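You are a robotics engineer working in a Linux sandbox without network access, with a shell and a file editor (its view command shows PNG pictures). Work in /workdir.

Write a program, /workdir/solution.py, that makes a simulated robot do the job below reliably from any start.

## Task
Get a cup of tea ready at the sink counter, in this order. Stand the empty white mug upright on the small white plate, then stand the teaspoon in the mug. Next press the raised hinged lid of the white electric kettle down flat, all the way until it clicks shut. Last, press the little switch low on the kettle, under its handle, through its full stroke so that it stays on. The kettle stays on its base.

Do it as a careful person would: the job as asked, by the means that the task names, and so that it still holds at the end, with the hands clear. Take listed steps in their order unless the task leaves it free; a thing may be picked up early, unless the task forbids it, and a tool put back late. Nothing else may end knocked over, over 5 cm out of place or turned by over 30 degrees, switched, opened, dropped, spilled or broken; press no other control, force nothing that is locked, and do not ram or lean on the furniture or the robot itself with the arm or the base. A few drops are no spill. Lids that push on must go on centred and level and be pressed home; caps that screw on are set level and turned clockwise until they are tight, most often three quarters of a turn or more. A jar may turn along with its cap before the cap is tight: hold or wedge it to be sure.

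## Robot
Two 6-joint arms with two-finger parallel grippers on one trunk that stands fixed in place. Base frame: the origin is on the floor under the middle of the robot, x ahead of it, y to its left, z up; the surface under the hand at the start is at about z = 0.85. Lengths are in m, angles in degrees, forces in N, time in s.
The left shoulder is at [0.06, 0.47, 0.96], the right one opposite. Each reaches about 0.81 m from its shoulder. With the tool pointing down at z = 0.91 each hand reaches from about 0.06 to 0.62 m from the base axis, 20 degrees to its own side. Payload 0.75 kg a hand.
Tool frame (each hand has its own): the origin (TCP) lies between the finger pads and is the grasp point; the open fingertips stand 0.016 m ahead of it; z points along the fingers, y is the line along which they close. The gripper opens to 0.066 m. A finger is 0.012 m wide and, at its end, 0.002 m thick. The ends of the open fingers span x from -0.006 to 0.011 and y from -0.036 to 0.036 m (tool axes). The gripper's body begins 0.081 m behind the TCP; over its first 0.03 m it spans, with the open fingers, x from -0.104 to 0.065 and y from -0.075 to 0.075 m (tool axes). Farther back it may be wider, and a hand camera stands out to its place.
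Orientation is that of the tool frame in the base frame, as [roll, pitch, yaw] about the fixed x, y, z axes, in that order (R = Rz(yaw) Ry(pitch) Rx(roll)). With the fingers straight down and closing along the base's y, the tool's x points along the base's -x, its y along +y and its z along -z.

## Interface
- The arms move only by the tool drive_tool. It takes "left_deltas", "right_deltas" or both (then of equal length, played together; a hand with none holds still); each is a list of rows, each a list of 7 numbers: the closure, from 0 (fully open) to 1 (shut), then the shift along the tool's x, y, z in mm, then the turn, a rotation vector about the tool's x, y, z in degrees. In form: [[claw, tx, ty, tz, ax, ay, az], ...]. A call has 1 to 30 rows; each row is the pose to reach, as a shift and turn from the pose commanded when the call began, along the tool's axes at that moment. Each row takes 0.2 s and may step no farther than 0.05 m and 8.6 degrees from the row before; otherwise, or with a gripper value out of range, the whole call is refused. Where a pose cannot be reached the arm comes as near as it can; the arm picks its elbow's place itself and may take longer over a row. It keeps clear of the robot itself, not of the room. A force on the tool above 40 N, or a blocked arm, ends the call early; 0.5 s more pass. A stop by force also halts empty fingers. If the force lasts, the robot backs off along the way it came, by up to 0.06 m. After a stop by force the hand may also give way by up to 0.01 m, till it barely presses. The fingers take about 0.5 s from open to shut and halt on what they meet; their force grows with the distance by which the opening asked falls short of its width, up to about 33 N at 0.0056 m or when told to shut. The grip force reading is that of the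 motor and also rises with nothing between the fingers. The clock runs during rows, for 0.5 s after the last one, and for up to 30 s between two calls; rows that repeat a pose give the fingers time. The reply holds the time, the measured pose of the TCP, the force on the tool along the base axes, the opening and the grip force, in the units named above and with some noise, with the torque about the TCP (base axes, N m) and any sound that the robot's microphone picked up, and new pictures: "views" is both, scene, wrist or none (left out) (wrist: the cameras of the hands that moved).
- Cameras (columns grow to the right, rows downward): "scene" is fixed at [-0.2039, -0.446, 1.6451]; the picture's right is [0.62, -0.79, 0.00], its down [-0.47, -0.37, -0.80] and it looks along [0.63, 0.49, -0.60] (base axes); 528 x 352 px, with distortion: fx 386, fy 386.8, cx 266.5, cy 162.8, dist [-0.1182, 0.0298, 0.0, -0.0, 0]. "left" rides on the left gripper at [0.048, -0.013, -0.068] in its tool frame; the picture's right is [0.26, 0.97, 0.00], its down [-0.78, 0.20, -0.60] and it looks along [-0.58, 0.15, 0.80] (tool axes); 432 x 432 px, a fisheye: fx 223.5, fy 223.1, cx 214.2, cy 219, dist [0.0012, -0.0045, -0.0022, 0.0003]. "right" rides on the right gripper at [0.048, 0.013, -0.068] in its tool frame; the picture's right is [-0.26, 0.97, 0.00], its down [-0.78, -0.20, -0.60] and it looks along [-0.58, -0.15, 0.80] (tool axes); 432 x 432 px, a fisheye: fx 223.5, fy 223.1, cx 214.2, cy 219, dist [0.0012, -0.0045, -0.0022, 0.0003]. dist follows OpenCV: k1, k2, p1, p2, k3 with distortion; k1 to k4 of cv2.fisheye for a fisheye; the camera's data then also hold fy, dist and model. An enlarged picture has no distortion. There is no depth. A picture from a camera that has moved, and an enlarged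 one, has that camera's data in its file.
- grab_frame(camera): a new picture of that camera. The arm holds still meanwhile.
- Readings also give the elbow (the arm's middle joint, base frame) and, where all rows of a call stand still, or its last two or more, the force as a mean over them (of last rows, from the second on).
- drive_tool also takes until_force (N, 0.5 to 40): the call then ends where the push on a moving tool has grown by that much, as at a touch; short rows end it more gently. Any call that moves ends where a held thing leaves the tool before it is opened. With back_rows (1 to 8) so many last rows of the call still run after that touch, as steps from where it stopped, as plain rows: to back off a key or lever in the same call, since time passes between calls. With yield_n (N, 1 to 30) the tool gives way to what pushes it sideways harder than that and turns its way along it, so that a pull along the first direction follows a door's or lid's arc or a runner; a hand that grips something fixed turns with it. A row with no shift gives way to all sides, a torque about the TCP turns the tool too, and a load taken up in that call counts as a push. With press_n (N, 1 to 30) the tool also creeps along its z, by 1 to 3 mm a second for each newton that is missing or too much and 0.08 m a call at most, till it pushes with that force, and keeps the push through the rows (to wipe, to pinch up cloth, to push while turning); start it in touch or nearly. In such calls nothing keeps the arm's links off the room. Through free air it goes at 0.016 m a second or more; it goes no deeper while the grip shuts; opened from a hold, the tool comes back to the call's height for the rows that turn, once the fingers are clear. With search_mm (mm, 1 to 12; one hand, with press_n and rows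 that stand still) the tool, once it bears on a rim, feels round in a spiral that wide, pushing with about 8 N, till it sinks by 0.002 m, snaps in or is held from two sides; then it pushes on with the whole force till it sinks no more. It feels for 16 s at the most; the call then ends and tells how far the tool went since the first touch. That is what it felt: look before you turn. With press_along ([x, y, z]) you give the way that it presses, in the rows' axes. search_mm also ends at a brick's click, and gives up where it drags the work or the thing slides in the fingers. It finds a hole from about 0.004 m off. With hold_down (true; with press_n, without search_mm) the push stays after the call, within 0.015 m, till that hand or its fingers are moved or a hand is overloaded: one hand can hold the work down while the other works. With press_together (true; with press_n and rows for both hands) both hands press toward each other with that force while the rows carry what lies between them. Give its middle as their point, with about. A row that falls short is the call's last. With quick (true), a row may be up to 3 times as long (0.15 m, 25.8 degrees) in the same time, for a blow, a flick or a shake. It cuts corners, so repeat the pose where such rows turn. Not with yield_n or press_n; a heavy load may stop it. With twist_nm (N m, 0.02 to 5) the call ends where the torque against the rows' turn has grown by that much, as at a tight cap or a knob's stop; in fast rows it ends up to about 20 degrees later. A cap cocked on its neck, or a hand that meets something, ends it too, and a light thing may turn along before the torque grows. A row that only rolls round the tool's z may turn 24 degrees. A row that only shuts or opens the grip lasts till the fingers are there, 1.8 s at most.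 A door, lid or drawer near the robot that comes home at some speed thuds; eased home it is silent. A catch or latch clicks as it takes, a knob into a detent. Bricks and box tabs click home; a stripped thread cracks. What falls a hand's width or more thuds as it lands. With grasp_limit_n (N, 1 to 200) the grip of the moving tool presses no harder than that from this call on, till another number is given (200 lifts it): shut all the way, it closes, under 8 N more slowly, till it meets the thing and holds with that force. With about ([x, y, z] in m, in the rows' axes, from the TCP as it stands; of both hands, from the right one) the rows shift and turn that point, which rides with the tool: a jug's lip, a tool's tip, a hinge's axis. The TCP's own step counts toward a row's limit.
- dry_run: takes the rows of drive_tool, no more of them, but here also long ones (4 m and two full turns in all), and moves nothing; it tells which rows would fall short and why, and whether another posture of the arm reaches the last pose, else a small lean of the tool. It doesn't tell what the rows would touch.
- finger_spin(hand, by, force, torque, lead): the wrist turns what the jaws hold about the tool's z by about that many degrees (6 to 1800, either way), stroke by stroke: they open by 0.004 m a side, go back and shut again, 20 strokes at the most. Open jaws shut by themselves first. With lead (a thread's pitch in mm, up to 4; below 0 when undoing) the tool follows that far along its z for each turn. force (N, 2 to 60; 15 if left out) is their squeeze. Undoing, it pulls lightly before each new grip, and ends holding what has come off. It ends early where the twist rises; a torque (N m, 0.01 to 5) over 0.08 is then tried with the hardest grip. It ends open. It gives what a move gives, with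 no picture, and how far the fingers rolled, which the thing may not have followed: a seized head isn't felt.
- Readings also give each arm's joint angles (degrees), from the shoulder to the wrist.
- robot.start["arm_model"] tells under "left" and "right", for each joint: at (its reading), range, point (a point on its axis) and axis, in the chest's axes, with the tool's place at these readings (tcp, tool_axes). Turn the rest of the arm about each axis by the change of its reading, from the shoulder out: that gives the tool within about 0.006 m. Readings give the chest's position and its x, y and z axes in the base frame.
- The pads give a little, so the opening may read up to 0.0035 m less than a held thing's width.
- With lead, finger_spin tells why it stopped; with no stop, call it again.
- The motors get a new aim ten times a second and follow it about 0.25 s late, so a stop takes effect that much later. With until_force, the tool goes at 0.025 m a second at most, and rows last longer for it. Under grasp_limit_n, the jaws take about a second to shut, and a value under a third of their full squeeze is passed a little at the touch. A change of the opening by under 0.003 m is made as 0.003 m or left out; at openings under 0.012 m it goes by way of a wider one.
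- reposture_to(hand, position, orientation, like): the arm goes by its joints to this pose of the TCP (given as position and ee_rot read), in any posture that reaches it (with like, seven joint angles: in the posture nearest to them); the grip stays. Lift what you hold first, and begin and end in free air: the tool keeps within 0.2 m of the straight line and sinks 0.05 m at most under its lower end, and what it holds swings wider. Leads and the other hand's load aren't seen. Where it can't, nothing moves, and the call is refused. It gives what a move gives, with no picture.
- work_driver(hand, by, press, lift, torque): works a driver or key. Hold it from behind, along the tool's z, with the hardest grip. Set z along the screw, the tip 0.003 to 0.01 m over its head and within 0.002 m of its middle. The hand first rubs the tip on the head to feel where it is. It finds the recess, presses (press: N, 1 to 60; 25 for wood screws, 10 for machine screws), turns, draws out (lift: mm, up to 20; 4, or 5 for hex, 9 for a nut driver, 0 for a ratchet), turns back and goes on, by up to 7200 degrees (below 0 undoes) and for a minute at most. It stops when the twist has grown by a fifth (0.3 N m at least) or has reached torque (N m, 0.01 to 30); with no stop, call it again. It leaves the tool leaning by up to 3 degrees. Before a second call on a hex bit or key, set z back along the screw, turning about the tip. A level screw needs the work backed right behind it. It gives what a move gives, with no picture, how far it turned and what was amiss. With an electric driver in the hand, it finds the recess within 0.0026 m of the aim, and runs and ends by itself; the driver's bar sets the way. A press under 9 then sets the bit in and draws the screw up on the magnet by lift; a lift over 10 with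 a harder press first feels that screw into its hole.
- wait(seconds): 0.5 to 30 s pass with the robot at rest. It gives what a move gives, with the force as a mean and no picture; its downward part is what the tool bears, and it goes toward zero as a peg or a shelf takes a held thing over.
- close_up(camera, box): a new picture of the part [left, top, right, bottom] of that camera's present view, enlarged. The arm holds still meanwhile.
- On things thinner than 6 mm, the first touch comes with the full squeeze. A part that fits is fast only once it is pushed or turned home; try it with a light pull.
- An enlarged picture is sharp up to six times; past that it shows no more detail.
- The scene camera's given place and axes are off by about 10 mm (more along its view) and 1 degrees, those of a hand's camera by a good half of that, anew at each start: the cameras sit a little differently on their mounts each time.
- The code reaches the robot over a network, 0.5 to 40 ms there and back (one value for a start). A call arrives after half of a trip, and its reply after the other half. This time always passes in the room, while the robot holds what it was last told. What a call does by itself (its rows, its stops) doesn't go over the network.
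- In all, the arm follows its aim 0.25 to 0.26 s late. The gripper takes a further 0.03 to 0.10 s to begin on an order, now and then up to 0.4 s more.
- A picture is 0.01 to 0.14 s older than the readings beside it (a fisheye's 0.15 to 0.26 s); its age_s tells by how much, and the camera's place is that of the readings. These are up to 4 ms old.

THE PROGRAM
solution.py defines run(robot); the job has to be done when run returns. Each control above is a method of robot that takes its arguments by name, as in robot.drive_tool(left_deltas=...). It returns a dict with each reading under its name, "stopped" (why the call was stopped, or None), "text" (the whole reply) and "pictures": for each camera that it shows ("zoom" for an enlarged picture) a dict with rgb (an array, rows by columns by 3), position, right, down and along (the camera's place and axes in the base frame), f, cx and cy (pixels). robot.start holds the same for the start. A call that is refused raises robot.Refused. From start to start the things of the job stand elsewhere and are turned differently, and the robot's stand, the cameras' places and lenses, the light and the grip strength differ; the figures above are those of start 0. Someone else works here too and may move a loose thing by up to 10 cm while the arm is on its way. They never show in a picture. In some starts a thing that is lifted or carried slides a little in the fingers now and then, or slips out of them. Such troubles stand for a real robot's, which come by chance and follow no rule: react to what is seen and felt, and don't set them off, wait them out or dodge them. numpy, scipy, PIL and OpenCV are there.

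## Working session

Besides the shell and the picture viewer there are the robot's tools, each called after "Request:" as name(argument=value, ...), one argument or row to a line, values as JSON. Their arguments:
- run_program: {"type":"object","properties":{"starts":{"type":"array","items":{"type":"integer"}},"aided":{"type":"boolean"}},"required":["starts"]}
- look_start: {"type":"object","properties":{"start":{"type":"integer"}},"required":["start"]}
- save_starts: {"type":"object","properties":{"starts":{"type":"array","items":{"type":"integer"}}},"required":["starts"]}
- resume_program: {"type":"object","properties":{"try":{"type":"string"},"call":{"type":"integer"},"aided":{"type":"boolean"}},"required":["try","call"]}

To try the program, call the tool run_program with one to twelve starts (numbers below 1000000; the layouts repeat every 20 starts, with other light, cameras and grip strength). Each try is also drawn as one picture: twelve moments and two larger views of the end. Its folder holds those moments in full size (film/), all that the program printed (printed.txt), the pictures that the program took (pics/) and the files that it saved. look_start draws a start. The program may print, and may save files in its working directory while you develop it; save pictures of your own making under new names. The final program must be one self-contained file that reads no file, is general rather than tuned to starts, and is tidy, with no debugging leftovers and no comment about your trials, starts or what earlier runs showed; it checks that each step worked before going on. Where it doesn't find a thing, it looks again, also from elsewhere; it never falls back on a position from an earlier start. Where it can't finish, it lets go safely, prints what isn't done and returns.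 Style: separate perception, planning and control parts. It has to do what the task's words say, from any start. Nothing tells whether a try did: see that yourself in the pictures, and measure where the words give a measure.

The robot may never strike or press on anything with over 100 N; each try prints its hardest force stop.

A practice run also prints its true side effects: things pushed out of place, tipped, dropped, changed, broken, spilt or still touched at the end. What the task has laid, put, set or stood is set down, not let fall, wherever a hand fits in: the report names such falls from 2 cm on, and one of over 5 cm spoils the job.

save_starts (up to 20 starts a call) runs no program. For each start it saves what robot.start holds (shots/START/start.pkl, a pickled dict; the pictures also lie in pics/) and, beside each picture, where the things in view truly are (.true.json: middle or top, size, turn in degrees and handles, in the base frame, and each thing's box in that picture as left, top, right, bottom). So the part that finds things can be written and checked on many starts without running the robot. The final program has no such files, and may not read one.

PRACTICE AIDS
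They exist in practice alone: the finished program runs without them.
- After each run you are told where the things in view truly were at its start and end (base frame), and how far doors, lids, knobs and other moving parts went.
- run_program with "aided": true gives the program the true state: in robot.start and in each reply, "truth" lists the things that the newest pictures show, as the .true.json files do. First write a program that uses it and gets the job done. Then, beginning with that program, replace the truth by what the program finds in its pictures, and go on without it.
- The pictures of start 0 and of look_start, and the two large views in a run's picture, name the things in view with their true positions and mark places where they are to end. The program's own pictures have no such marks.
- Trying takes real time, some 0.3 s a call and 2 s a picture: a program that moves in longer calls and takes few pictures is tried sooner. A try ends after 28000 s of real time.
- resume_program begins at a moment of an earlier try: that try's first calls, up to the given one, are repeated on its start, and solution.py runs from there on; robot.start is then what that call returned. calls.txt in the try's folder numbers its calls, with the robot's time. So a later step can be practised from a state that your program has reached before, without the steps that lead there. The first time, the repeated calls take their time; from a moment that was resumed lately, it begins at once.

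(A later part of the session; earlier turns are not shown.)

```bash
cd /workdir && ls -la . src dev runs && cat runs/005_start0/notes.txt | cut -c1-220
```

```text
.:
total 80
drwxr-xr-x  9 agent agent  4096 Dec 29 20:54 .
drwxr-xr-x 22 root  root   4096 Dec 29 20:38 ..
drwxr-xr-x  2 agent agent  4096 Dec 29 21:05 dev
drwxr-xr-x  2 agent agent  4096 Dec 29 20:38 pics
drwxr-xr-x  9 agent agent  4096 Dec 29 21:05 runs
drwxr-xr-x 22 agent agent  4096 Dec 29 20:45 shots
-rw-r--r--  1 agent agent 38539 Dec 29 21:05 solution.py
drwxr-xr-x  2 agent agent  4096 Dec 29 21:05 src
drwxr-xr-x  3 agent agent  4096 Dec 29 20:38 start0
drwxr-xr-x  2 agent agent  4096 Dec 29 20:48 view

dev:
total 88
drwxr-xr-x 2 agent agent 4096 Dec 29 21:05 .
drwxr-xr-x 9 agent agent 4096 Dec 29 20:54 ..
-rw-r--r-- 1 agent agent 4597 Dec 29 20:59 base.py
-rw-r--r-- 1 agent agent 1764 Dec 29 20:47 e1.py
-rw-r--r-- 1 agent agent 2222 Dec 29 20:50 e2.py
-rw-r--r-- 1 agent agent 1668 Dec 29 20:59 e3.py
-rw-r--r-- 1 agent agent 1961 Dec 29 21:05 e4.py
-rw-r--r-- 1 agent agent 2699 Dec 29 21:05 e4b.py
-rw-r--r-- 1 agent agent 1810 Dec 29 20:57 lib.py
-rw-r--r-- 1 agent agent  212 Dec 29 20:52 logs.py
-rw-r--r-- 1 agent agent  787 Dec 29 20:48 mont.py
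-rw-r--r-- 1 agent agent 1010 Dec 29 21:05 rec.py
-rw-r--r-- 1 agent agent  812 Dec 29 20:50 t1.py
-rw-r--r-- 1 agent agent  819 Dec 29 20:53 t2.py
-rw-r--r-- 1 agent agent 4074 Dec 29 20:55 t3.py
-rw-r--r-- 1 agent agent  559 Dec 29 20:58 t4.py
-rw-r--r-- 1 agent agent  702 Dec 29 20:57 t5.py
-rw-r--r-- 1 agent agent  975 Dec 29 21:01 t6.py
-rw-r--r-- 1 agent agent 1717 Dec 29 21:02 t7.py
-rw-r--r-- 1 agent agent  744 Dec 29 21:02 t8.py
-rw-r--r-- 1 agent agent  988 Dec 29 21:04 t9.py

runs:
total 36
drwxr-xr-x 9 agent agent 4096 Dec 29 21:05 .
drwxr-xr-x 9 agent agent 4096 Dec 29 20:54 ..
drwxr-xr-x 4 agent agent 4096 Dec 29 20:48 002_start0
drwxr-xr-x 4 agent agent 4096 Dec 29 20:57 003_start0
drwxr-xr-x 4 agent agent 4096 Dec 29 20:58 003_start11
drwxr-xr-x 4 agent agent 4096 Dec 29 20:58 003_start13
drwxr-xr-x 4 agent agent 4096 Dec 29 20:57 003_start6
drwxr-xr-x 4 agent agent 4096 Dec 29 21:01 004_start13
drwxr-xr-x 4 agent agent 4096 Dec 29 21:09 005_start0

src:
total 56
drwxr-xr-x 2 agent agent 4096 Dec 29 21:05 .
drwxr-xr-x 9 agent agent 4096 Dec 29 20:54 ..
-rw-r--r-- 1 agent agent 2552 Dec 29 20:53 a_head.py
-rw-r--r-- 1 agent agent 9085 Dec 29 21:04 b_view.py
-rw-r--r-- 1 agent agent 5194 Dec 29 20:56 c_map.py
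-rw-r--r-- 1 agent agent 3264 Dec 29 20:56 d_fingers.py
-rw-r--r-- 1 agent agent 3713 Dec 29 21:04 e_things.py
-rw-r--r-- 1 agent agent 1502 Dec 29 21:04 f_kettle.py
-rw-r--r-- 1 agent agent 2387 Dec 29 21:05 m_kin.py
-rw-r--r-- 1 agent agent 5172 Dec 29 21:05 p_arm.py
[14] sight 603 [1.1, -0.3, -3.6, -2.9, -0.2, 1.7] dq [1.3, 0.9, -0.4, -2.7, 0.6, -0.2]
[14] off [0.0091, 0.0034, -0.0]
[18] sight 678 [-1.6, -0.6, 0.1, -0.1, -0.2, 0.1] dq [1.4, 0.5, 0.2, -2.8, 0.3, -0.2]
[23] no sighting
[31] start tip [91.8, -21.2, 304.7] err [0.9, -0.8, -0.7] F [-16.3, -4.2, -8.4] None []
[32] lid 85 tip [56.1, -20.4, 299.6] err [1.5, -0.0, -0.4] F [-17.1, -8.4, -8.4] None []
[33] lid 70 tip [33.9, -21.2, 296.2] err [0.7, 0.3, -0.0] F [-18.8, -9.8, -9.9] None []
[34] lid 55 tip [14.1, -20.6, 286.9] err [1.4, -0.0, 0.0] F [-20.2, -10.7, -10.5] None []
[36] lid 40 tip [-4.0, -21.9, 274.0] err [-0.1, 0.7, 1.3] F [-15.8, -9.9, -8.0] None []
[37] lid 25 tip [-16.8, -21.4, 254.2] err [0.5, 0.8, -0.3] F [-10.8, -7.9, -2.5] None []
[38] lid 12 tip [-25.6, -21.5, 235.4] err [0.1, 2.5, -1.2] F [3.4, 1.1, 6.2] None []
[40] lid 6 tip [-26.1, -22.5, 227.9] err [-0.8, 1.1, -0.0] F [1.9, 1.5, 7.2] None []
[41] lid 3 tip [-27.6, -22.7, 223.5] err [-1.0, 2.0, 0.0] F [-6.6, -3.6, 1.8] None []
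[43] lid 0 tip [-26.3, -21.4, 221.7] err [0.4, 0.6, 2.6] F [0.7, 3.4, 9.4] None []
[44] lid -3 tip [-27.6, -22.2, 219.3] err [-0.5, 1.5, 4.7] F [5.6, 5.4, 11.5] None ['heard: click']
[45] up tip [-22.6, -18.5, 257.2] err [4.1, -2.2, -11.6] F [-22.9, -14.1, -12.8] None []
[50] sight 478 [-0.0, 0.1, 1.1, -0.0, -0.3, -0.0] dq [1.5, 0.3, 0.1, -3.0, 0.2, -0.1]
[53] sight 84 [2.6, -1.2, 6.4, 0.3, -0.5, -0.1] dq [1.2, 0.1, -0.5, -3.2, 0.5, 0.3]
[53] q [9.0, 15.0, 107.0, 80.0, 36.0, -100.0] [9.0, 14.7, 0.0, 106.4, 79.8, 35.8, -100.0]
[56] sight 47 [-1.3, -0.8, -1.2, -0.4, -0.8, -0.2] dq [1.4, -0.3, 0.4, -1.7, -0.3, -1.8]
[64] pre tip [135.5, -28.7, 76.7] err [0.7, 0.5, 1.4] F [-9.8, -4.1, 2.8] None []
[70] over tip [112.5, -3.0, 53.1] err [1.1, -0.3, -0.2] F [17.3, 5.2, -7.6] None []
[72] no sighting
[74] sw 0.045 tip [112.8, -3.6, 52.5] err [0.4, -0.7, 3.1] F [4.0, 1.5, 3.2] None []
[75] sw 0.042 tip [111.2, -3.2, 50.3] err [0.5, 0.8, 3.9] F [-12.6, -3.3, 3.6] None []
[76] sw 0.039 tip [112.2, -3.9, 44.3] err [0.2, -0.2, 1.0] F [0.9, -1.4, 7.0] None []
[77] sw 0.036 tip [112.7, -5.3, 37.3] err [-1.1, -0.8, -3.0] F [1.5, -0.7, 4.9] None ['heard: click']
[79] sight 27 [-0.3, -2.5, 1.1, 0.9, 0.2, 0.5] dq [0.7, -0.2, 0.6, -0.9, 1.1, -2.6]
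[83] sight 78 [1.4, 1.4, -0.5, -0.4, 0.4, -0.4] dq [1.1, -0.1, 0.1, -2.1, 0.5, -0.9]
[86] sight 377 [1.5, 0.6, -3.8, -0.6, 0.2, -0.4] dq [1.5, 0.4, 0.1, -3.1, 0.2, 0.0]
```

```bash
cd /workdir && cat src/a_head.py src/b_view.py src/c_map.py
```

```text
"""Tea at the sink counter: mug on plate, teaspoon in mug, kettle lid shut, kettle on.

The fixed camera maps the counter and finds the things on it. The arms read their own pose
only roughly, so each hand is located by matching the speckle in its camera's picture to
that map. Lengths are in m and angles in degrees. The parts are: geometry, perception,
planning, control and the job itself.
"""
from dataclasses import dataclass, replace

import cv2
import numpy as np
from scipy import ndimage
from scipy.optimize import least_squares, minimize
from scipy.spatial.transform import Rotation

# ======================================================================================
# Geometry
# ======================================================================================

UP = np.array([0.0, 0.0, 1.0])
COUNTER_Z = 0.85


def unit(v):
    v = np.asarray(v, float)
    return v / np.linalg.norm(v, axis=-1, keepdims=True)


def turn(rotvec):
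    """Rotation matrix of a rotation vector."""
    return Rotation.from_rotvec(np.asarray(rotvec, float), degrees=True).as_matrix()


def turn_of(matrix):
    """Rotation vector of a rotation matrix."""
    return Rotation.from_matrix(matrix).as_rotvec(degrees=True)


def level(heading):
    """Level unit vector(s) with this heading."""
    a = np.radians(heading)
    return np.stack([np.cos(a), np.sin(a), np.zeros_like(a)], axis=-1)


def heading_of(v):
    return float(np.degrees(np.arctan2(v[1], v[0])))


def angle_between(a, b):
    return float(np.degrees(np.arccos(np.clip(unit(a) @ unit(b), -1, 1))))


def wrap(angle):
    return (angle + 180.0) % 360.0 - 180.0


def level_distance(a, b):
    return np.linalg.norm((np.asarray(a) - b)[..., :2], axis=-1)


@dataclass(frozen=True)
class Pose:
    """A place p and axes R (as columns)."""
    p: np.ndarray
    R: np.ndarray

    def __matmul__(self, other):
        return Pose(self.apply(other.p), self.R @ other.R)

    def apply(self, points):
        return np.asarray(points, float) @ self.R.T + self.p

    def inverse(self):
        return Pose(-self.R.T @ self.p, self.R.T)

    def shifted(self, shift):
        return Pose(self.p + shift, self.R)

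    def nudged(self, step):
        """Shifted by step[:3] and turned on the spot by step[3:], in the outer axes."""
        return Pose(self.p + step[:3], turn(step[3:]) @ self.R)

    def step_to(self, other):
        return np.r_[other.p - self.p, turn_of(other.R @ self.R.T)]

    def towards(self, other, share):
        return self.nudged(share * self.step_to(other))


# ======================================================================================
# Perception: pictures
# ======================================================================================

FISHEYE_FIELD = 60.0


@dataclass(frozen=True)
class View:
    """A picture, its lens and the camera's pose (x right, y down, z along the view)."""
    rgb: np.ndarray
    pose: Pose
    focal: np.ndarray
    centre: np.ndarray
    model: str
    dist: np.ndarray

    @staticmethod
    def of(picture):
        axes = np.column_stack([picture["right"], picture["down"], picture["along"]])
        pose = Pose(np.array(picture["position"], float), Rotation.from_matrix(axes).as_matrix())
        return View(np.asarray(picture["rgb"], np.float32), pose,
                    np.array([picture["f"], picture.get("fy", picture["f"])]),
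                    np.array([picture["cx"], picture["cy"]]), picture.get("model", "plain"),
                    np.asarray(picture.get("dist", np.zeros(4)), float))

    @property
    def size(self):
        return np.array(self.rgb.shape[1::-1])

    @property
    def grey(self):
        return self.rgb.mean(axis=2)

    def at(self, pose):
        return replace(self, pose=pose)

    def _stretch(self, r):
        k = self.dist
        if self.model == "fisheye":
            return 1 + k[0] * r**2 + k[1] * r**4 + k[2] * r**6 + k[3] * r**8
        r = np.minimum(r, 1.5)
        return 1 + k[0] * r**2 + k[1] * r**4

    def project(self, points):
        """Pixels (column, row) of points."""
        q = (np.asarray(points) - self.pose.p) @ self.pose.R
        off = np.maximum(np.hypot(q[..., 0], q[..., 1]), 1e-9)
        if self.model == "fisheye":
            r = np.minimum(np.arctan2(off, q[..., 2]), 1.6)
        else:
            r = off / np.maximum(q[..., 2], 1e-6)
        return self.centre + self.focal * q[..., :2] * (r * self._stretch(r) / off)[..., None]

    def rays(self, pixels):
        q = (np.asarray(pixels) - self.centre) / self.focal
        seen = np.maximum(np.linalg.norm(q, axis=-1), 1e-9)
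        r = seen
        for _ in range(8):
            r = seen / self._stretch(r)
        off = r if self.model == "fisheye" else np.arctan(r)
        local = np.concatenate([q * (np.sin(off) / seen)[..., None], np.cos(off)[..., None]], -1)
        return local @ self.pose.R.T

    def on_level(self, pixels, z=COUNTER_Z):
        """Where the rays of these pixels meet the level plane at height z."""
        rays = self.rays(pixels)
        return self.pose.p + rays * ((z - self.pose.p[2]) / rays[..., 2])[..., None]

    def shows(self, pixels, margin=1):
        inside = ((pixels >= margin) & (pixels <= self.size - 1 - margin)).all(axis=-1)
        if self.model == "fisheye":
            off = np.linalg.norm((pixels - self.centre) / self.focal, axis=-1)
            inside &= off < np.radians(FISHEYE_FIELD)
        return inside

    def pixel_size(self, point):
        return float(np.linalg.norm(point - self.pose.p) / self.focal[0])


def sample(image, pixels):
    """Interpolated values of an image at an array of (column, row) places."""
    pixels = np.asarray(pixels, np.float32)
    flat = pixels.reshape(-1, 2)
    grid = np.zeros((-(-len(flat) // 1024) * 1024, 2), np.float32)
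    grid[:len(flat)] = flat
    values = cv2.remap(image, grid.reshape(-1, 1024, 2), None, cv2.INTER_LINEAR,
                       borderMode=cv2.BORDER_REPLICATE)
    return values.reshape(len(grid), -1)[:len(flat)].reshape(pixels.shape[:-1] + image.shape[2:])


def blur(image, sigma):
    return cv2.GaussianBlur(np.asarray(image, np.float32), (0, 0), sigma)


def masked_blur(image, mask, sigma):
    return blur(image * mask, sigma) / np.maximum(blur(mask, sigma), 1e-3)


def peak_offset(before, at, after):
    """Offset of the top of the parabola through three neighbouring values."""
    return np.clip(0.5 * (before - after) / np.minimum(before - 2 * at + after, -1e-9), -1, 1)


@dataclass(frozen=True)
class Grid:
    """A level raster; rows run along x and columns along y."""
    low: tuple
    high: tuple
    cell: float

    def points(self, z=COUNTER_Z):
        x, y = (np.arange(a, b, self.cell) for a, b in zip(self.low, self.high))
        return np.stack(np.broadcast_arrays(x[:, None], y[None, :], z), axis=-1)

    def place(self, index, z=COUNTER_Z):
        xy = np.asarray(self.low) + self.cell * np.asarray(index, float)
        return np.concatenate([xy, np.full(xy.shape[:-1] + (1,), z)], axis=-1)


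def rectify(views, points, hidden=None):
    """The colours that the views show at these points, and the mask of those shown."""
    total = np.zeros(points.shape, np.float32)
    weights = np.zeros(points.shape[:-1], np.float32)
    for view in views:
        pixels = view.project(points)
        shown = view.shows(pixels)
        if hidden is not None:
            shown &= sample(hidden, pixels) < 0.5
        inset = np.minimum(pixels, view.size - pixels).min(axis=-1)
        weight = shown * np.clip(inset, 1, 30).astype(np.float32)
        total += weight[..., None] * sample(view.rgb, pixels)
        weights += weight
    return total / np.maximum(weights, 1e-6)[..., None], weights > 0


@dataclass(frozen=True)
class Outline:
    """Points on a thing's edges, each with the edge's direction and a step into the thing."""
    points: np.ndarray
    along: np.ndarray
    inward: np.ndarray

    @staticmethod
    def line(start, end, inward, count):
        share = (np.arange(count)[:, None] + 0.5) / count
        along = np.subtract(end, start)
        return Outline(start + share * along, np.tile(unit(along), (count, 1)),
                       np.tile(unit(inward), (count, 1)))

    @staticmethod
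    def circle(radius, height=0.0, count=96):
        out = level(np.arange(count) * 360.0 / count)
        return Outline(radius * out + height * UP, np.cross(UP, out), -out)

    @staticmethod
    def tube(path, radius, eye, count):
        """Both edges, seen from eye, of a tube along a path of (x, z) places."""
        path = np.insert(np.asarray(path, float), 1, 0.0, axis=1)
        length = np.r_[0, np.cumsum(np.linalg.norm(np.diff(path, axis=0), axis=1))]
        at = np.linspace(0, length[-1], count)
        middle = np.column_stack([np.interp(at, length, column) for column in path.T])
        along = unit(np.gradient(middle, axis=0))
        out = unit(np.cross(along, middle - eye))
        return Outline.join([Outline(middle + s * radius * out, along, -s * out) for s in (1, -1)])

    @staticmethod
    def join(parts):
        return Outline(*(np.vstack([getattr(part, name) for part in parts])
                         for name in ("points", "along", "inward")))

    def only(self, keep):
        return Outline(self.points[keep], self.along[keep], self.inward[keep])

    def placed(self, pose):
        return Outline(pose.apply(self.points), self.along @ pose.R.T, self.inward @ pose.R.T)

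    def in_view(self, view):
        """The points' pixels and the edges' normals there, which point out of the thing."""
        pixels = view.project(self.points)
        tangent = unit(view.project(self.points + 1e-4 * self.along) - pixels + 1e-12)
        normal = np.stack([-tangent[:, 1], tangent[:, 0]], axis=1)
        into = ((view.project(self.points + 1e-4 * self.inward) - pixels) * normal).sum(axis=1)
        return pixels, normal * np.where(into > 0, -1, 1)[:, None]


def steepest_rise(image, pixels, normals, reach):
    """Where the image rises most steeply along each normal, and by how much over 2 px."""
    offsets = np.arange(-reach - 1, reach + 1.01, 0.25)
    profile = sample(image, pixels[:, None] + offsets[:, None] * normals[:, None])
    rise = profile[:, 8:] - profile[:, :-8]
    best = rise.argmax(axis=1)
    inner = (best > 0) & (best < rise.shape[1] - 1)
    return pixels + offsets[4:-4][best, None] * normals, rise.max(axis=1) * inner


def contrast(image, view, outline, gap, hidden=None):
    """How much higher the image is just inside than just outside each point of an outline."""
    pixels, normals = outline.in_view(view)
    step = normals * max(1.0, gap / view.pixel_size(outline.points[0]))
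    usable = view.shows(pixels, 2)
    if hidden is not None:
        usable &= sample(hidden, pixels) < 0.5
    return usable * (sample(image, pixels - step) - sample(image, pixels + step))


def overlaps_body(points, eye, radii, heights):
    """Whether the line of sight to each point meets an upright round body at the origin."""
    z = np.linspace(heights[0], heights[-1], 24)
    axis = z[:, None] * UP - eye
    sight = unit(points - eye)
    rise = np.where(np.abs(sight[:, 2:]) < 0.05, 0.05, sight[:, 2:])
    cut = eye + sight[:, None] * (axis[:, 2] / rise)[..., None]
    radius = np.interp(z, heights, radii)
    through = np.linalg.norm(cut[..., :2], axis=-1) < radius
    nearest = eye + sight * (-(sight[:, :2] @ eye[:2]) / (sight[:, :2]**2).sum(axis=1))[:, None]
    beside = np.hypot(*nearest[:, :2].T) < np.interp(nearest[:, 2], heights, radii, 0, 0)
    return through.any(axis=1) | beside


# ======================================================================================
# Perception: the counter's map, and a camera's pose on it
# ======================================================================================

MAP_GRID = Grid((0.24, -0.56), (0.72, 0.40), 0.00125)
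PATCH = 28


def speckle(colours, shown):
    """The fine pattern of a rectified picture, evened out in contrast."""
    mask = shown.astype(np.float32)
    grey = np.log(colours.mean(axis=2) + 20)
    fine = masked_blur(grey, mask, 0.8) - masked_blur(grey, mask, 3.5)
    return mask * fine / np.sqrt(masked_blur(fine**2, mask, 7.0) + 0.015**2)


@dataclass(frozen=True)
class Sighting:
    """A hand camera's view, put right, with its pixels that were matched to map points."""
    view: View
    pixels: np.ndarray
    points: np.ndarray


class CounterMap:
    """The counter from above, made of the fixed camera's close-ups."""

    def __init__(self, tiles):
        self.tiles = tiles
        self.points = MAP_GRID.points()
        self.pattern = speckle(*rectify(tiles, self.points))

    def _matches(self, view, hidden, search, stride):
        colours, shown = rectify([view], self.points, hidden)
        away = np.linalg.norm(self.points - view.pose.p, axis=-1)
        shown &= away**2 / max(view.pose.p[2] - COUNTER_Z, 0.01) / view.focal[0] < 0.0035
        pattern = speckle(colours, shown)
        whole = cv2.erode(shown.astype(np.uint8), np.ones((PATCH, PATCH)), anchor=(0, 0),
                          borderValue=0)
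        reach = int(search / MAP_GRID.cell)
        found = []
        for i, j in stride * np.argwhere(whole[::stride, ::stride]):
            top, left = max(i - reach, 0), max(j - reach, 0)
            window = self.pattern[top:i + PATCH + reach, left:j + PATCH + reach]
            score = cv2.matchTemplate(window, pattern[i:i + PATCH, j:j + PATCH],
                                      cv2.TM_CCOEFF_NORMED)
            a, b = np.unravel_index(score.argmax(), score.shape)
            if score[a, b] > 0.35 and 0 < a < score.shape[0] - 1 and 0 < b < score.shape[1] - 1:
                found.append([i, j, top + a + peak_offset(*score[a - 1:a + 2, b]),
                              left + b + peak_offset(*score[a, b - 1:b + 2])])
        found = np.reshape(found, (-1, 4)) + (PATCH - 1) / 2
        return MAP_GRID.place(found[:, :2]), MAP_GRID.place(found[:, 2:])

    def locate(self, view, hidden=None):
        """The Sighting of a view whose pose is roughly known, or None."""
        guess = view.pose
        for search, stride, tolerance in ((0.075, 14, 0.004), (0.012, 14, 0.002),
                                          (0.005, 10, 0.001)):
            seen, mapped = self._matches(view, hidden, search, stride)
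            if len(seen) < 10:
                return None
            _, agree = cv2.findHomography(1000 * seen[:, :2], 1000 * mapped[:, :2], cv2.RANSAC,
                                          1000 * tolerance, maxIters=5000)
            if agree is None or agree.sum() < 10:
                return None
            agree = agree.ravel() > 0
            pixels, points = view.project(seen[agree]), mapped[agree]

            def misfit(step):
                moved = view.at(guess.nudged(step))
                return np.r_[(moved.project(points) - pixels).ravel() / 0.7,
                             step[:3] / 0.03, step[3:] / 6.0]

            step = least_squares(misfit, guess.step_to(view.pose), loss="soft_l1",
                                 x_scale=[0.003] * 3 + [1.0] * 3).x
            view = view.at(guess.nudged(step))
        plausible = np.linalg.norm(step[:3]) < 0.08 and np.linalg.norm(step[3:]) < 15
        return Sighting(view, pixels, points) if plausible and len(points) >= 25 else None


def level_scene(scene_pose, given_pose, sightings, read_poses):
    """The fixed camera's pose that agrees best with the hands' sightings.

    scene_pose is the pose that the map was made with, given_pose the one the robot tells,
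    and read_poses are the hand cameras' poses as the arms read them.
    """
    picks = [np.linspace(0, len(s.points) - 1, 80).astype(int) for s in sightings]
    local = [(s.points[k] - scene_pose.p) @ scene_pose.R for s, k in zip(sightings, picks)]

    def misfit(x):
        steps = x.reshape(-1, 6)
        scene = given_pose.nudged(steps[0])
        out = [steps[0, :3] / 0.010, steps[0, 3:] / 0.8]
        for sighting, pick, rays, read, step in zip(sightings, picks, local, read_poses, steps[1:]):
            rays = rays @ scene.R.T
            points = scene.p + rays * ((COUNTER_Z - scene.p[2]) / rays[:, 2:])
            pose = read.nudged(step)
            fingers = [0.0, 0.0, 0.085]
            out += [(sighting.view.at(pose).project(points) - sighting.pixels[pick]).ravel() / 0.3,
                    (pose.apply(fingers) - read.apply(fingers)) / 0.007, step[3:] / 4.0]
        return np.concatenate(out)

    start = [given_pose.step_to(scene_pose)]
    start += [read.step_to(s.view.pose) for s, read in zip(sightings, read_poses)]
    best = least_squares(misfit, np.concatenate(start), loss="soft_l1", x_scale="jac").x
    return given_pose.nudged(best[:6])
```

```bash
cd /workdir && cat src/d_fingers.py src/e_things.py src/f_kettle.py
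```

```text
# ======================================================================================
# Perception: the fingers in the hand's own camera
# ======================================================================================

FULL_OPENING = 0.066
FINGERTIP = np.array([0.0057, 0.0, 0.016])


def finger_edges(opening, side):
    """Corners (back inner, front inner, front outer) of a fingertip and its edges' runs."""
    y = side * opening / 2
    corners = np.array([[0.0008, y, 0.016], [0.0106, y, 0.016], [0.0106, y + side * 0.0022, 0.016]])
    runs = np.array([[-0.358, side * 0.098, -1], [0.204, side * 0.098, -1], [0.204, side * 0.42, -1]])
    return corners, runs


def finger_outline(opening):
    parts = []
    for side in (1, -1):
        (back, front, outer), runs = finger_edges(opening, side)
        parts += [Outline.line(back, back + 0.045 * runs[0], [1, side, 0], 24),
                  Outline.line(outer, outer + 0.025 * runs[2], [-1, 0, 0], 18),
                  Outline.line(back, front, [0, 0.4 * side, -1], 5)]
    return Outline.join(parts)


def finger_mask(view, mount, opening, grow=4):
    """1 where the fingers cover the picture of a camera with this pose on the tool."""
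    mask = np.zeros(view.rgb.shape[:2], np.uint8)
    depth = np.linspace(0, 1, 12)[:, None]
    for side in (1, -1):
        corners, runs = finger_edges(opening, side)
        knuckle = corners[2] + 0.027 * runs[2]
        rim = np.vstack([corners[0] + 0.085 * depth[::-1] * runs[0], corners,
                         corners[2] + 0.027 * depth * runs[2],
                         knuckle + depth * [0.020, side * 0.022, -0.012],
                         knuckle + [0.020, side * 0.022, -0.012] + depth * [-0.02, 0, -0.045]])
        cv2.fillPoly(mask, [view.at(mount).project(rim).round().astype(np.int32)], 1)
    return cv2.dilate(mask, np.ones((2 * grow + 1, 2 * grow + 1))).astype(np.float32)


def calibrate_mount(views, opening, given):
    """The hand camera's true pose on the tool, from the fingers' outline, or None."""
    outline = finger_outline(opening)
    grey = np.mean([view.grey for view in views], axis=0)
    view = views[0].at(given)
    _, normals = outline.in_view(view)
    span = np.arange(-0.018, 0.0181, 0.0015)
    shifts = np.stack(np.meshgrid(span, span, span), axis=-1).reshape(-1, 3)
    pixels = view.project(outline.points - shifts[:, None])
    soft = blur(np.log(grey + 15), 1.2)
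    contrast = sample(soft, pixels + 2.5 * normals) - sample(soft, pixels - 2.5 * normals)
    score = np.clip(contrast, -0.5, 0.5).mean(axis=1) - 50 * (shifts**2).sum(axis=1)
    step = np.r_[shifts[score.argmax()], 0, 0, 0]
    for reach in (5, 3, 2, 2):
        pixels, normals = outline.in_view(view.at(given.nudged(step)))
        edges, rise = steepest_rise(blur(grey, 0.7), pixels, normals, reach)

        def misfit(x):
            off = ((view.at(given.nudged(x)).project(outline.points) - edges) * normals).sum(axis=1)
            return np.r_[off[rise > 3] / 0.4, x[:3] / 0.006, x[3:] / 0.35]

        fit = least_squares(misfit, step, loss="cauchy", x_scale=[0.001] * 3 + [0.3] * 3)
        step = fit.x
    close = (np.abs(fit.fun[:-6]) < 2).sum()
    return given.nudged(step) if close > 0.5 * len(pixels) else None


# ======================================================================================
# Perception: mug and plate, by the edge between their white enamel and their dark rim
# ======================================================================================

MUG_RADIUS, MUG_HEIGHT, MUG_FLOOR = 0.039, 0.078, 0.006
MUG_HANDLE = [(0.044, 0.066), (0.058, 0.066), (0.069, 0.058), (0.072, 0.044), (0.069, 0.031),
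              (0.057, 0.023), (0.044, 0.021)]
PLATE_RADIUS = 0.080


@dataclass(frozen=True)
class Rim:
    """The circle where a thing's white ends, and its height above the thing's foot."""
    radius: float
    height: float


MUG_RIM = Rim(0.0391, 0.0775)
PLATE_RIM = Rim(0.0785, 0.0180)


def search_rim(views, rim, grid, foot_z=COUNTER_Z, hidden=None):
    """The pose of the upright rim that shows most clearly on the grid."""
    z = foot_z + rim.height
    colours, shown = rectify(views, grid.points(z), hidden)
    shown = cv2.erode(shown.astype(np.uint8), np.ones((7, 7)))
    dx, dy = np.gradient(blur(np.log(colours[..., :2].mean(axis=2) + 15), 0.0008 / grid.cell))
    edge = np.hypot(dx, dy)
    gain = shown * np.minimum(edge / (80 * grid.cell), 1) / np.maximum(edge, 1e-6)
    radius = rim.radius / grid.cell
    half = int(radius + 5)
    i, j = np.mgrid[-half:half + 1, -half:half + 1]
    r = np.maximum(np.hypot(i, j), 1e-6)
    ring = np.exp(-0.5 * ((r - radius) * grid.cell / 0.0008)**2)
    ring /= ring.sum()
    score = -sum(cv2.filter2D(d * gain, -1, (ring * k / r).astype(np.float32),
                              borderType=cv2.BORDER_CONSTANT) for d, k in ((dx, i), (dy, j)))
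    return Pose(grid.place(np.unravel_index(score.argmax(), score.shape), z), np.eye(3))


def fit_rim(view, rim, guess, slack, hidden=None, reach=0.003):
    """The rim's pose in one view, and the share of the rim that was seen.

    slack tells how far (x, y, z in m, then tilt in degrees) it may well lie off the guess.
    """
    outline = Outline.circle(rim.radius)
    grey = blur(view.rgb[..., :2].mean(axis=2), 0.6)
    scale = np.r_[slack, slack[3]]
    size = view.pixel_size(guess.p)
    step = np.zeros(5)

    def pose_at(x):
        return guess.nudged(np.r_[x, 0])

    for width in (reach, reach / 2, reach / 3):
        pixels, normals = outline.placed(pose_at(step)).in_view(view)
        edges, drop = steepest_rise(-grey, pixels, normals, max(2.0, width / size))
        usable = view.shows(edges, 3) & (drop > 0.08 * (sample(grey, edges) + 15))
        if hidden is not None:
            usable &= sample(hidden, edges) < 0.5

        def misfit(x):
            off = ((view.project(pose_at(x).apply(outline.points)) - edges) * normals).sum(axis=1)
            return np.r_[off[usable] * size / 0.0004, x / scale]

        step = least_squares(misfit, step, loss="cauchy", x_scale=[0.001] * 3 + [1] * 2).x
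    close = np.abs(misfit(step)[:-5]) < max(2.0, 0.7 * size / 0.0004)
    return pose_at(step), close.sum() / len(pixels)


def handle_evidence(view, rim_pose, hidden=None):
    """How clearly the mug's handle shows at each heading, in steps of 5 degrees."""
    colour = np.log(view.rgb + 15)
    cream = blur(1.5 * colour[..., :2].mean(axis=2) - colour[..., 2], 0.7)
    evidence = []
    for heading in range(0, 360, 5):
        foot = Pose(rim_pose.p - MUG_RIM.height * UP, turn(heading * UP))
        eye = foot.inverse().apply(view.pose.p)
        edges = Outline.tube(MUG_HANDLE, 0.0055, eye, 16)
        free = ~overlaps_body(edges.points, eye, [0.043, 0.043], [0.0, MUG_HEIGHT])
        gain = contrast(cream, view, edges.placed(foot), 0.003, hidden)
        evidence.append((free * np.clip(gain / 0.15, -1, 1)).mean())
    return np.array(evidence)


# ======================================================================================
# Perception: the kettle. Its frame stands under its middle, with x towards the handle.
# ======================================================================================

KETTLE_HEIGHTS = [0.024, 0.060, 0.110, 0.160, 0.210]
KETTLE_RADII = [0.0775, 0.0765, 0.0725, 0.0660, 0.0570]
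KETTLE_BASE_RADIUS = 0.087
KETTLE_HANDLE = [(0.070, 0.195), (0.087, 0.196), (0.105, 0.185), (0.119, 0.152), (0.117, 0.120),
                 (0.111, 0.083), (0.096, 0.068), (0.084, 0.062)]
KETTLE_HANDLE_RADIUS = 0.0105
LID_HINGE = np.array([0.0592, 0.0, 0.215])
SWITCH_HINGE = np.array([0.0653, 0.0, 0.039])
SWITCH_STROKE = 14.0


def kettle_body_edges(eye):
    z = np.linspace(0.035, 0.20, 24)
    radius = np.interp(z, KETTLE_HEIGHTS, KETTLE_RADII)
    slope = np.gradient(radius, z)
    spread = np.degrees(np.arccos(np.clip(
        (radius + slope * (eye[2] - z)) / np.hypot(eye[0], eye[1]), -1, 1)))
    parts = []
    for side in (1, -1):
        out = level(heading_of(eye) + side * spread)
        parts.append(Outline(radius[:, None] * out + z[:, None] * UP,
                             slope[:, None] * out + UP, -out))
    foot = Outline.circle(KETTLE_BASE_RADIUS, 0.002, 48)
    foot = foot.only(((foot.points - eye) * foot.inward).sum(axis=1) > 0)
    return Outline.join(parts + [foot])


def kettle_handle_edges(eye):
    edges = Outline.tube(KETTLE_HANDLE, KETTLE_HANDLE_RADIUS, eye, 24)
    return edges
```

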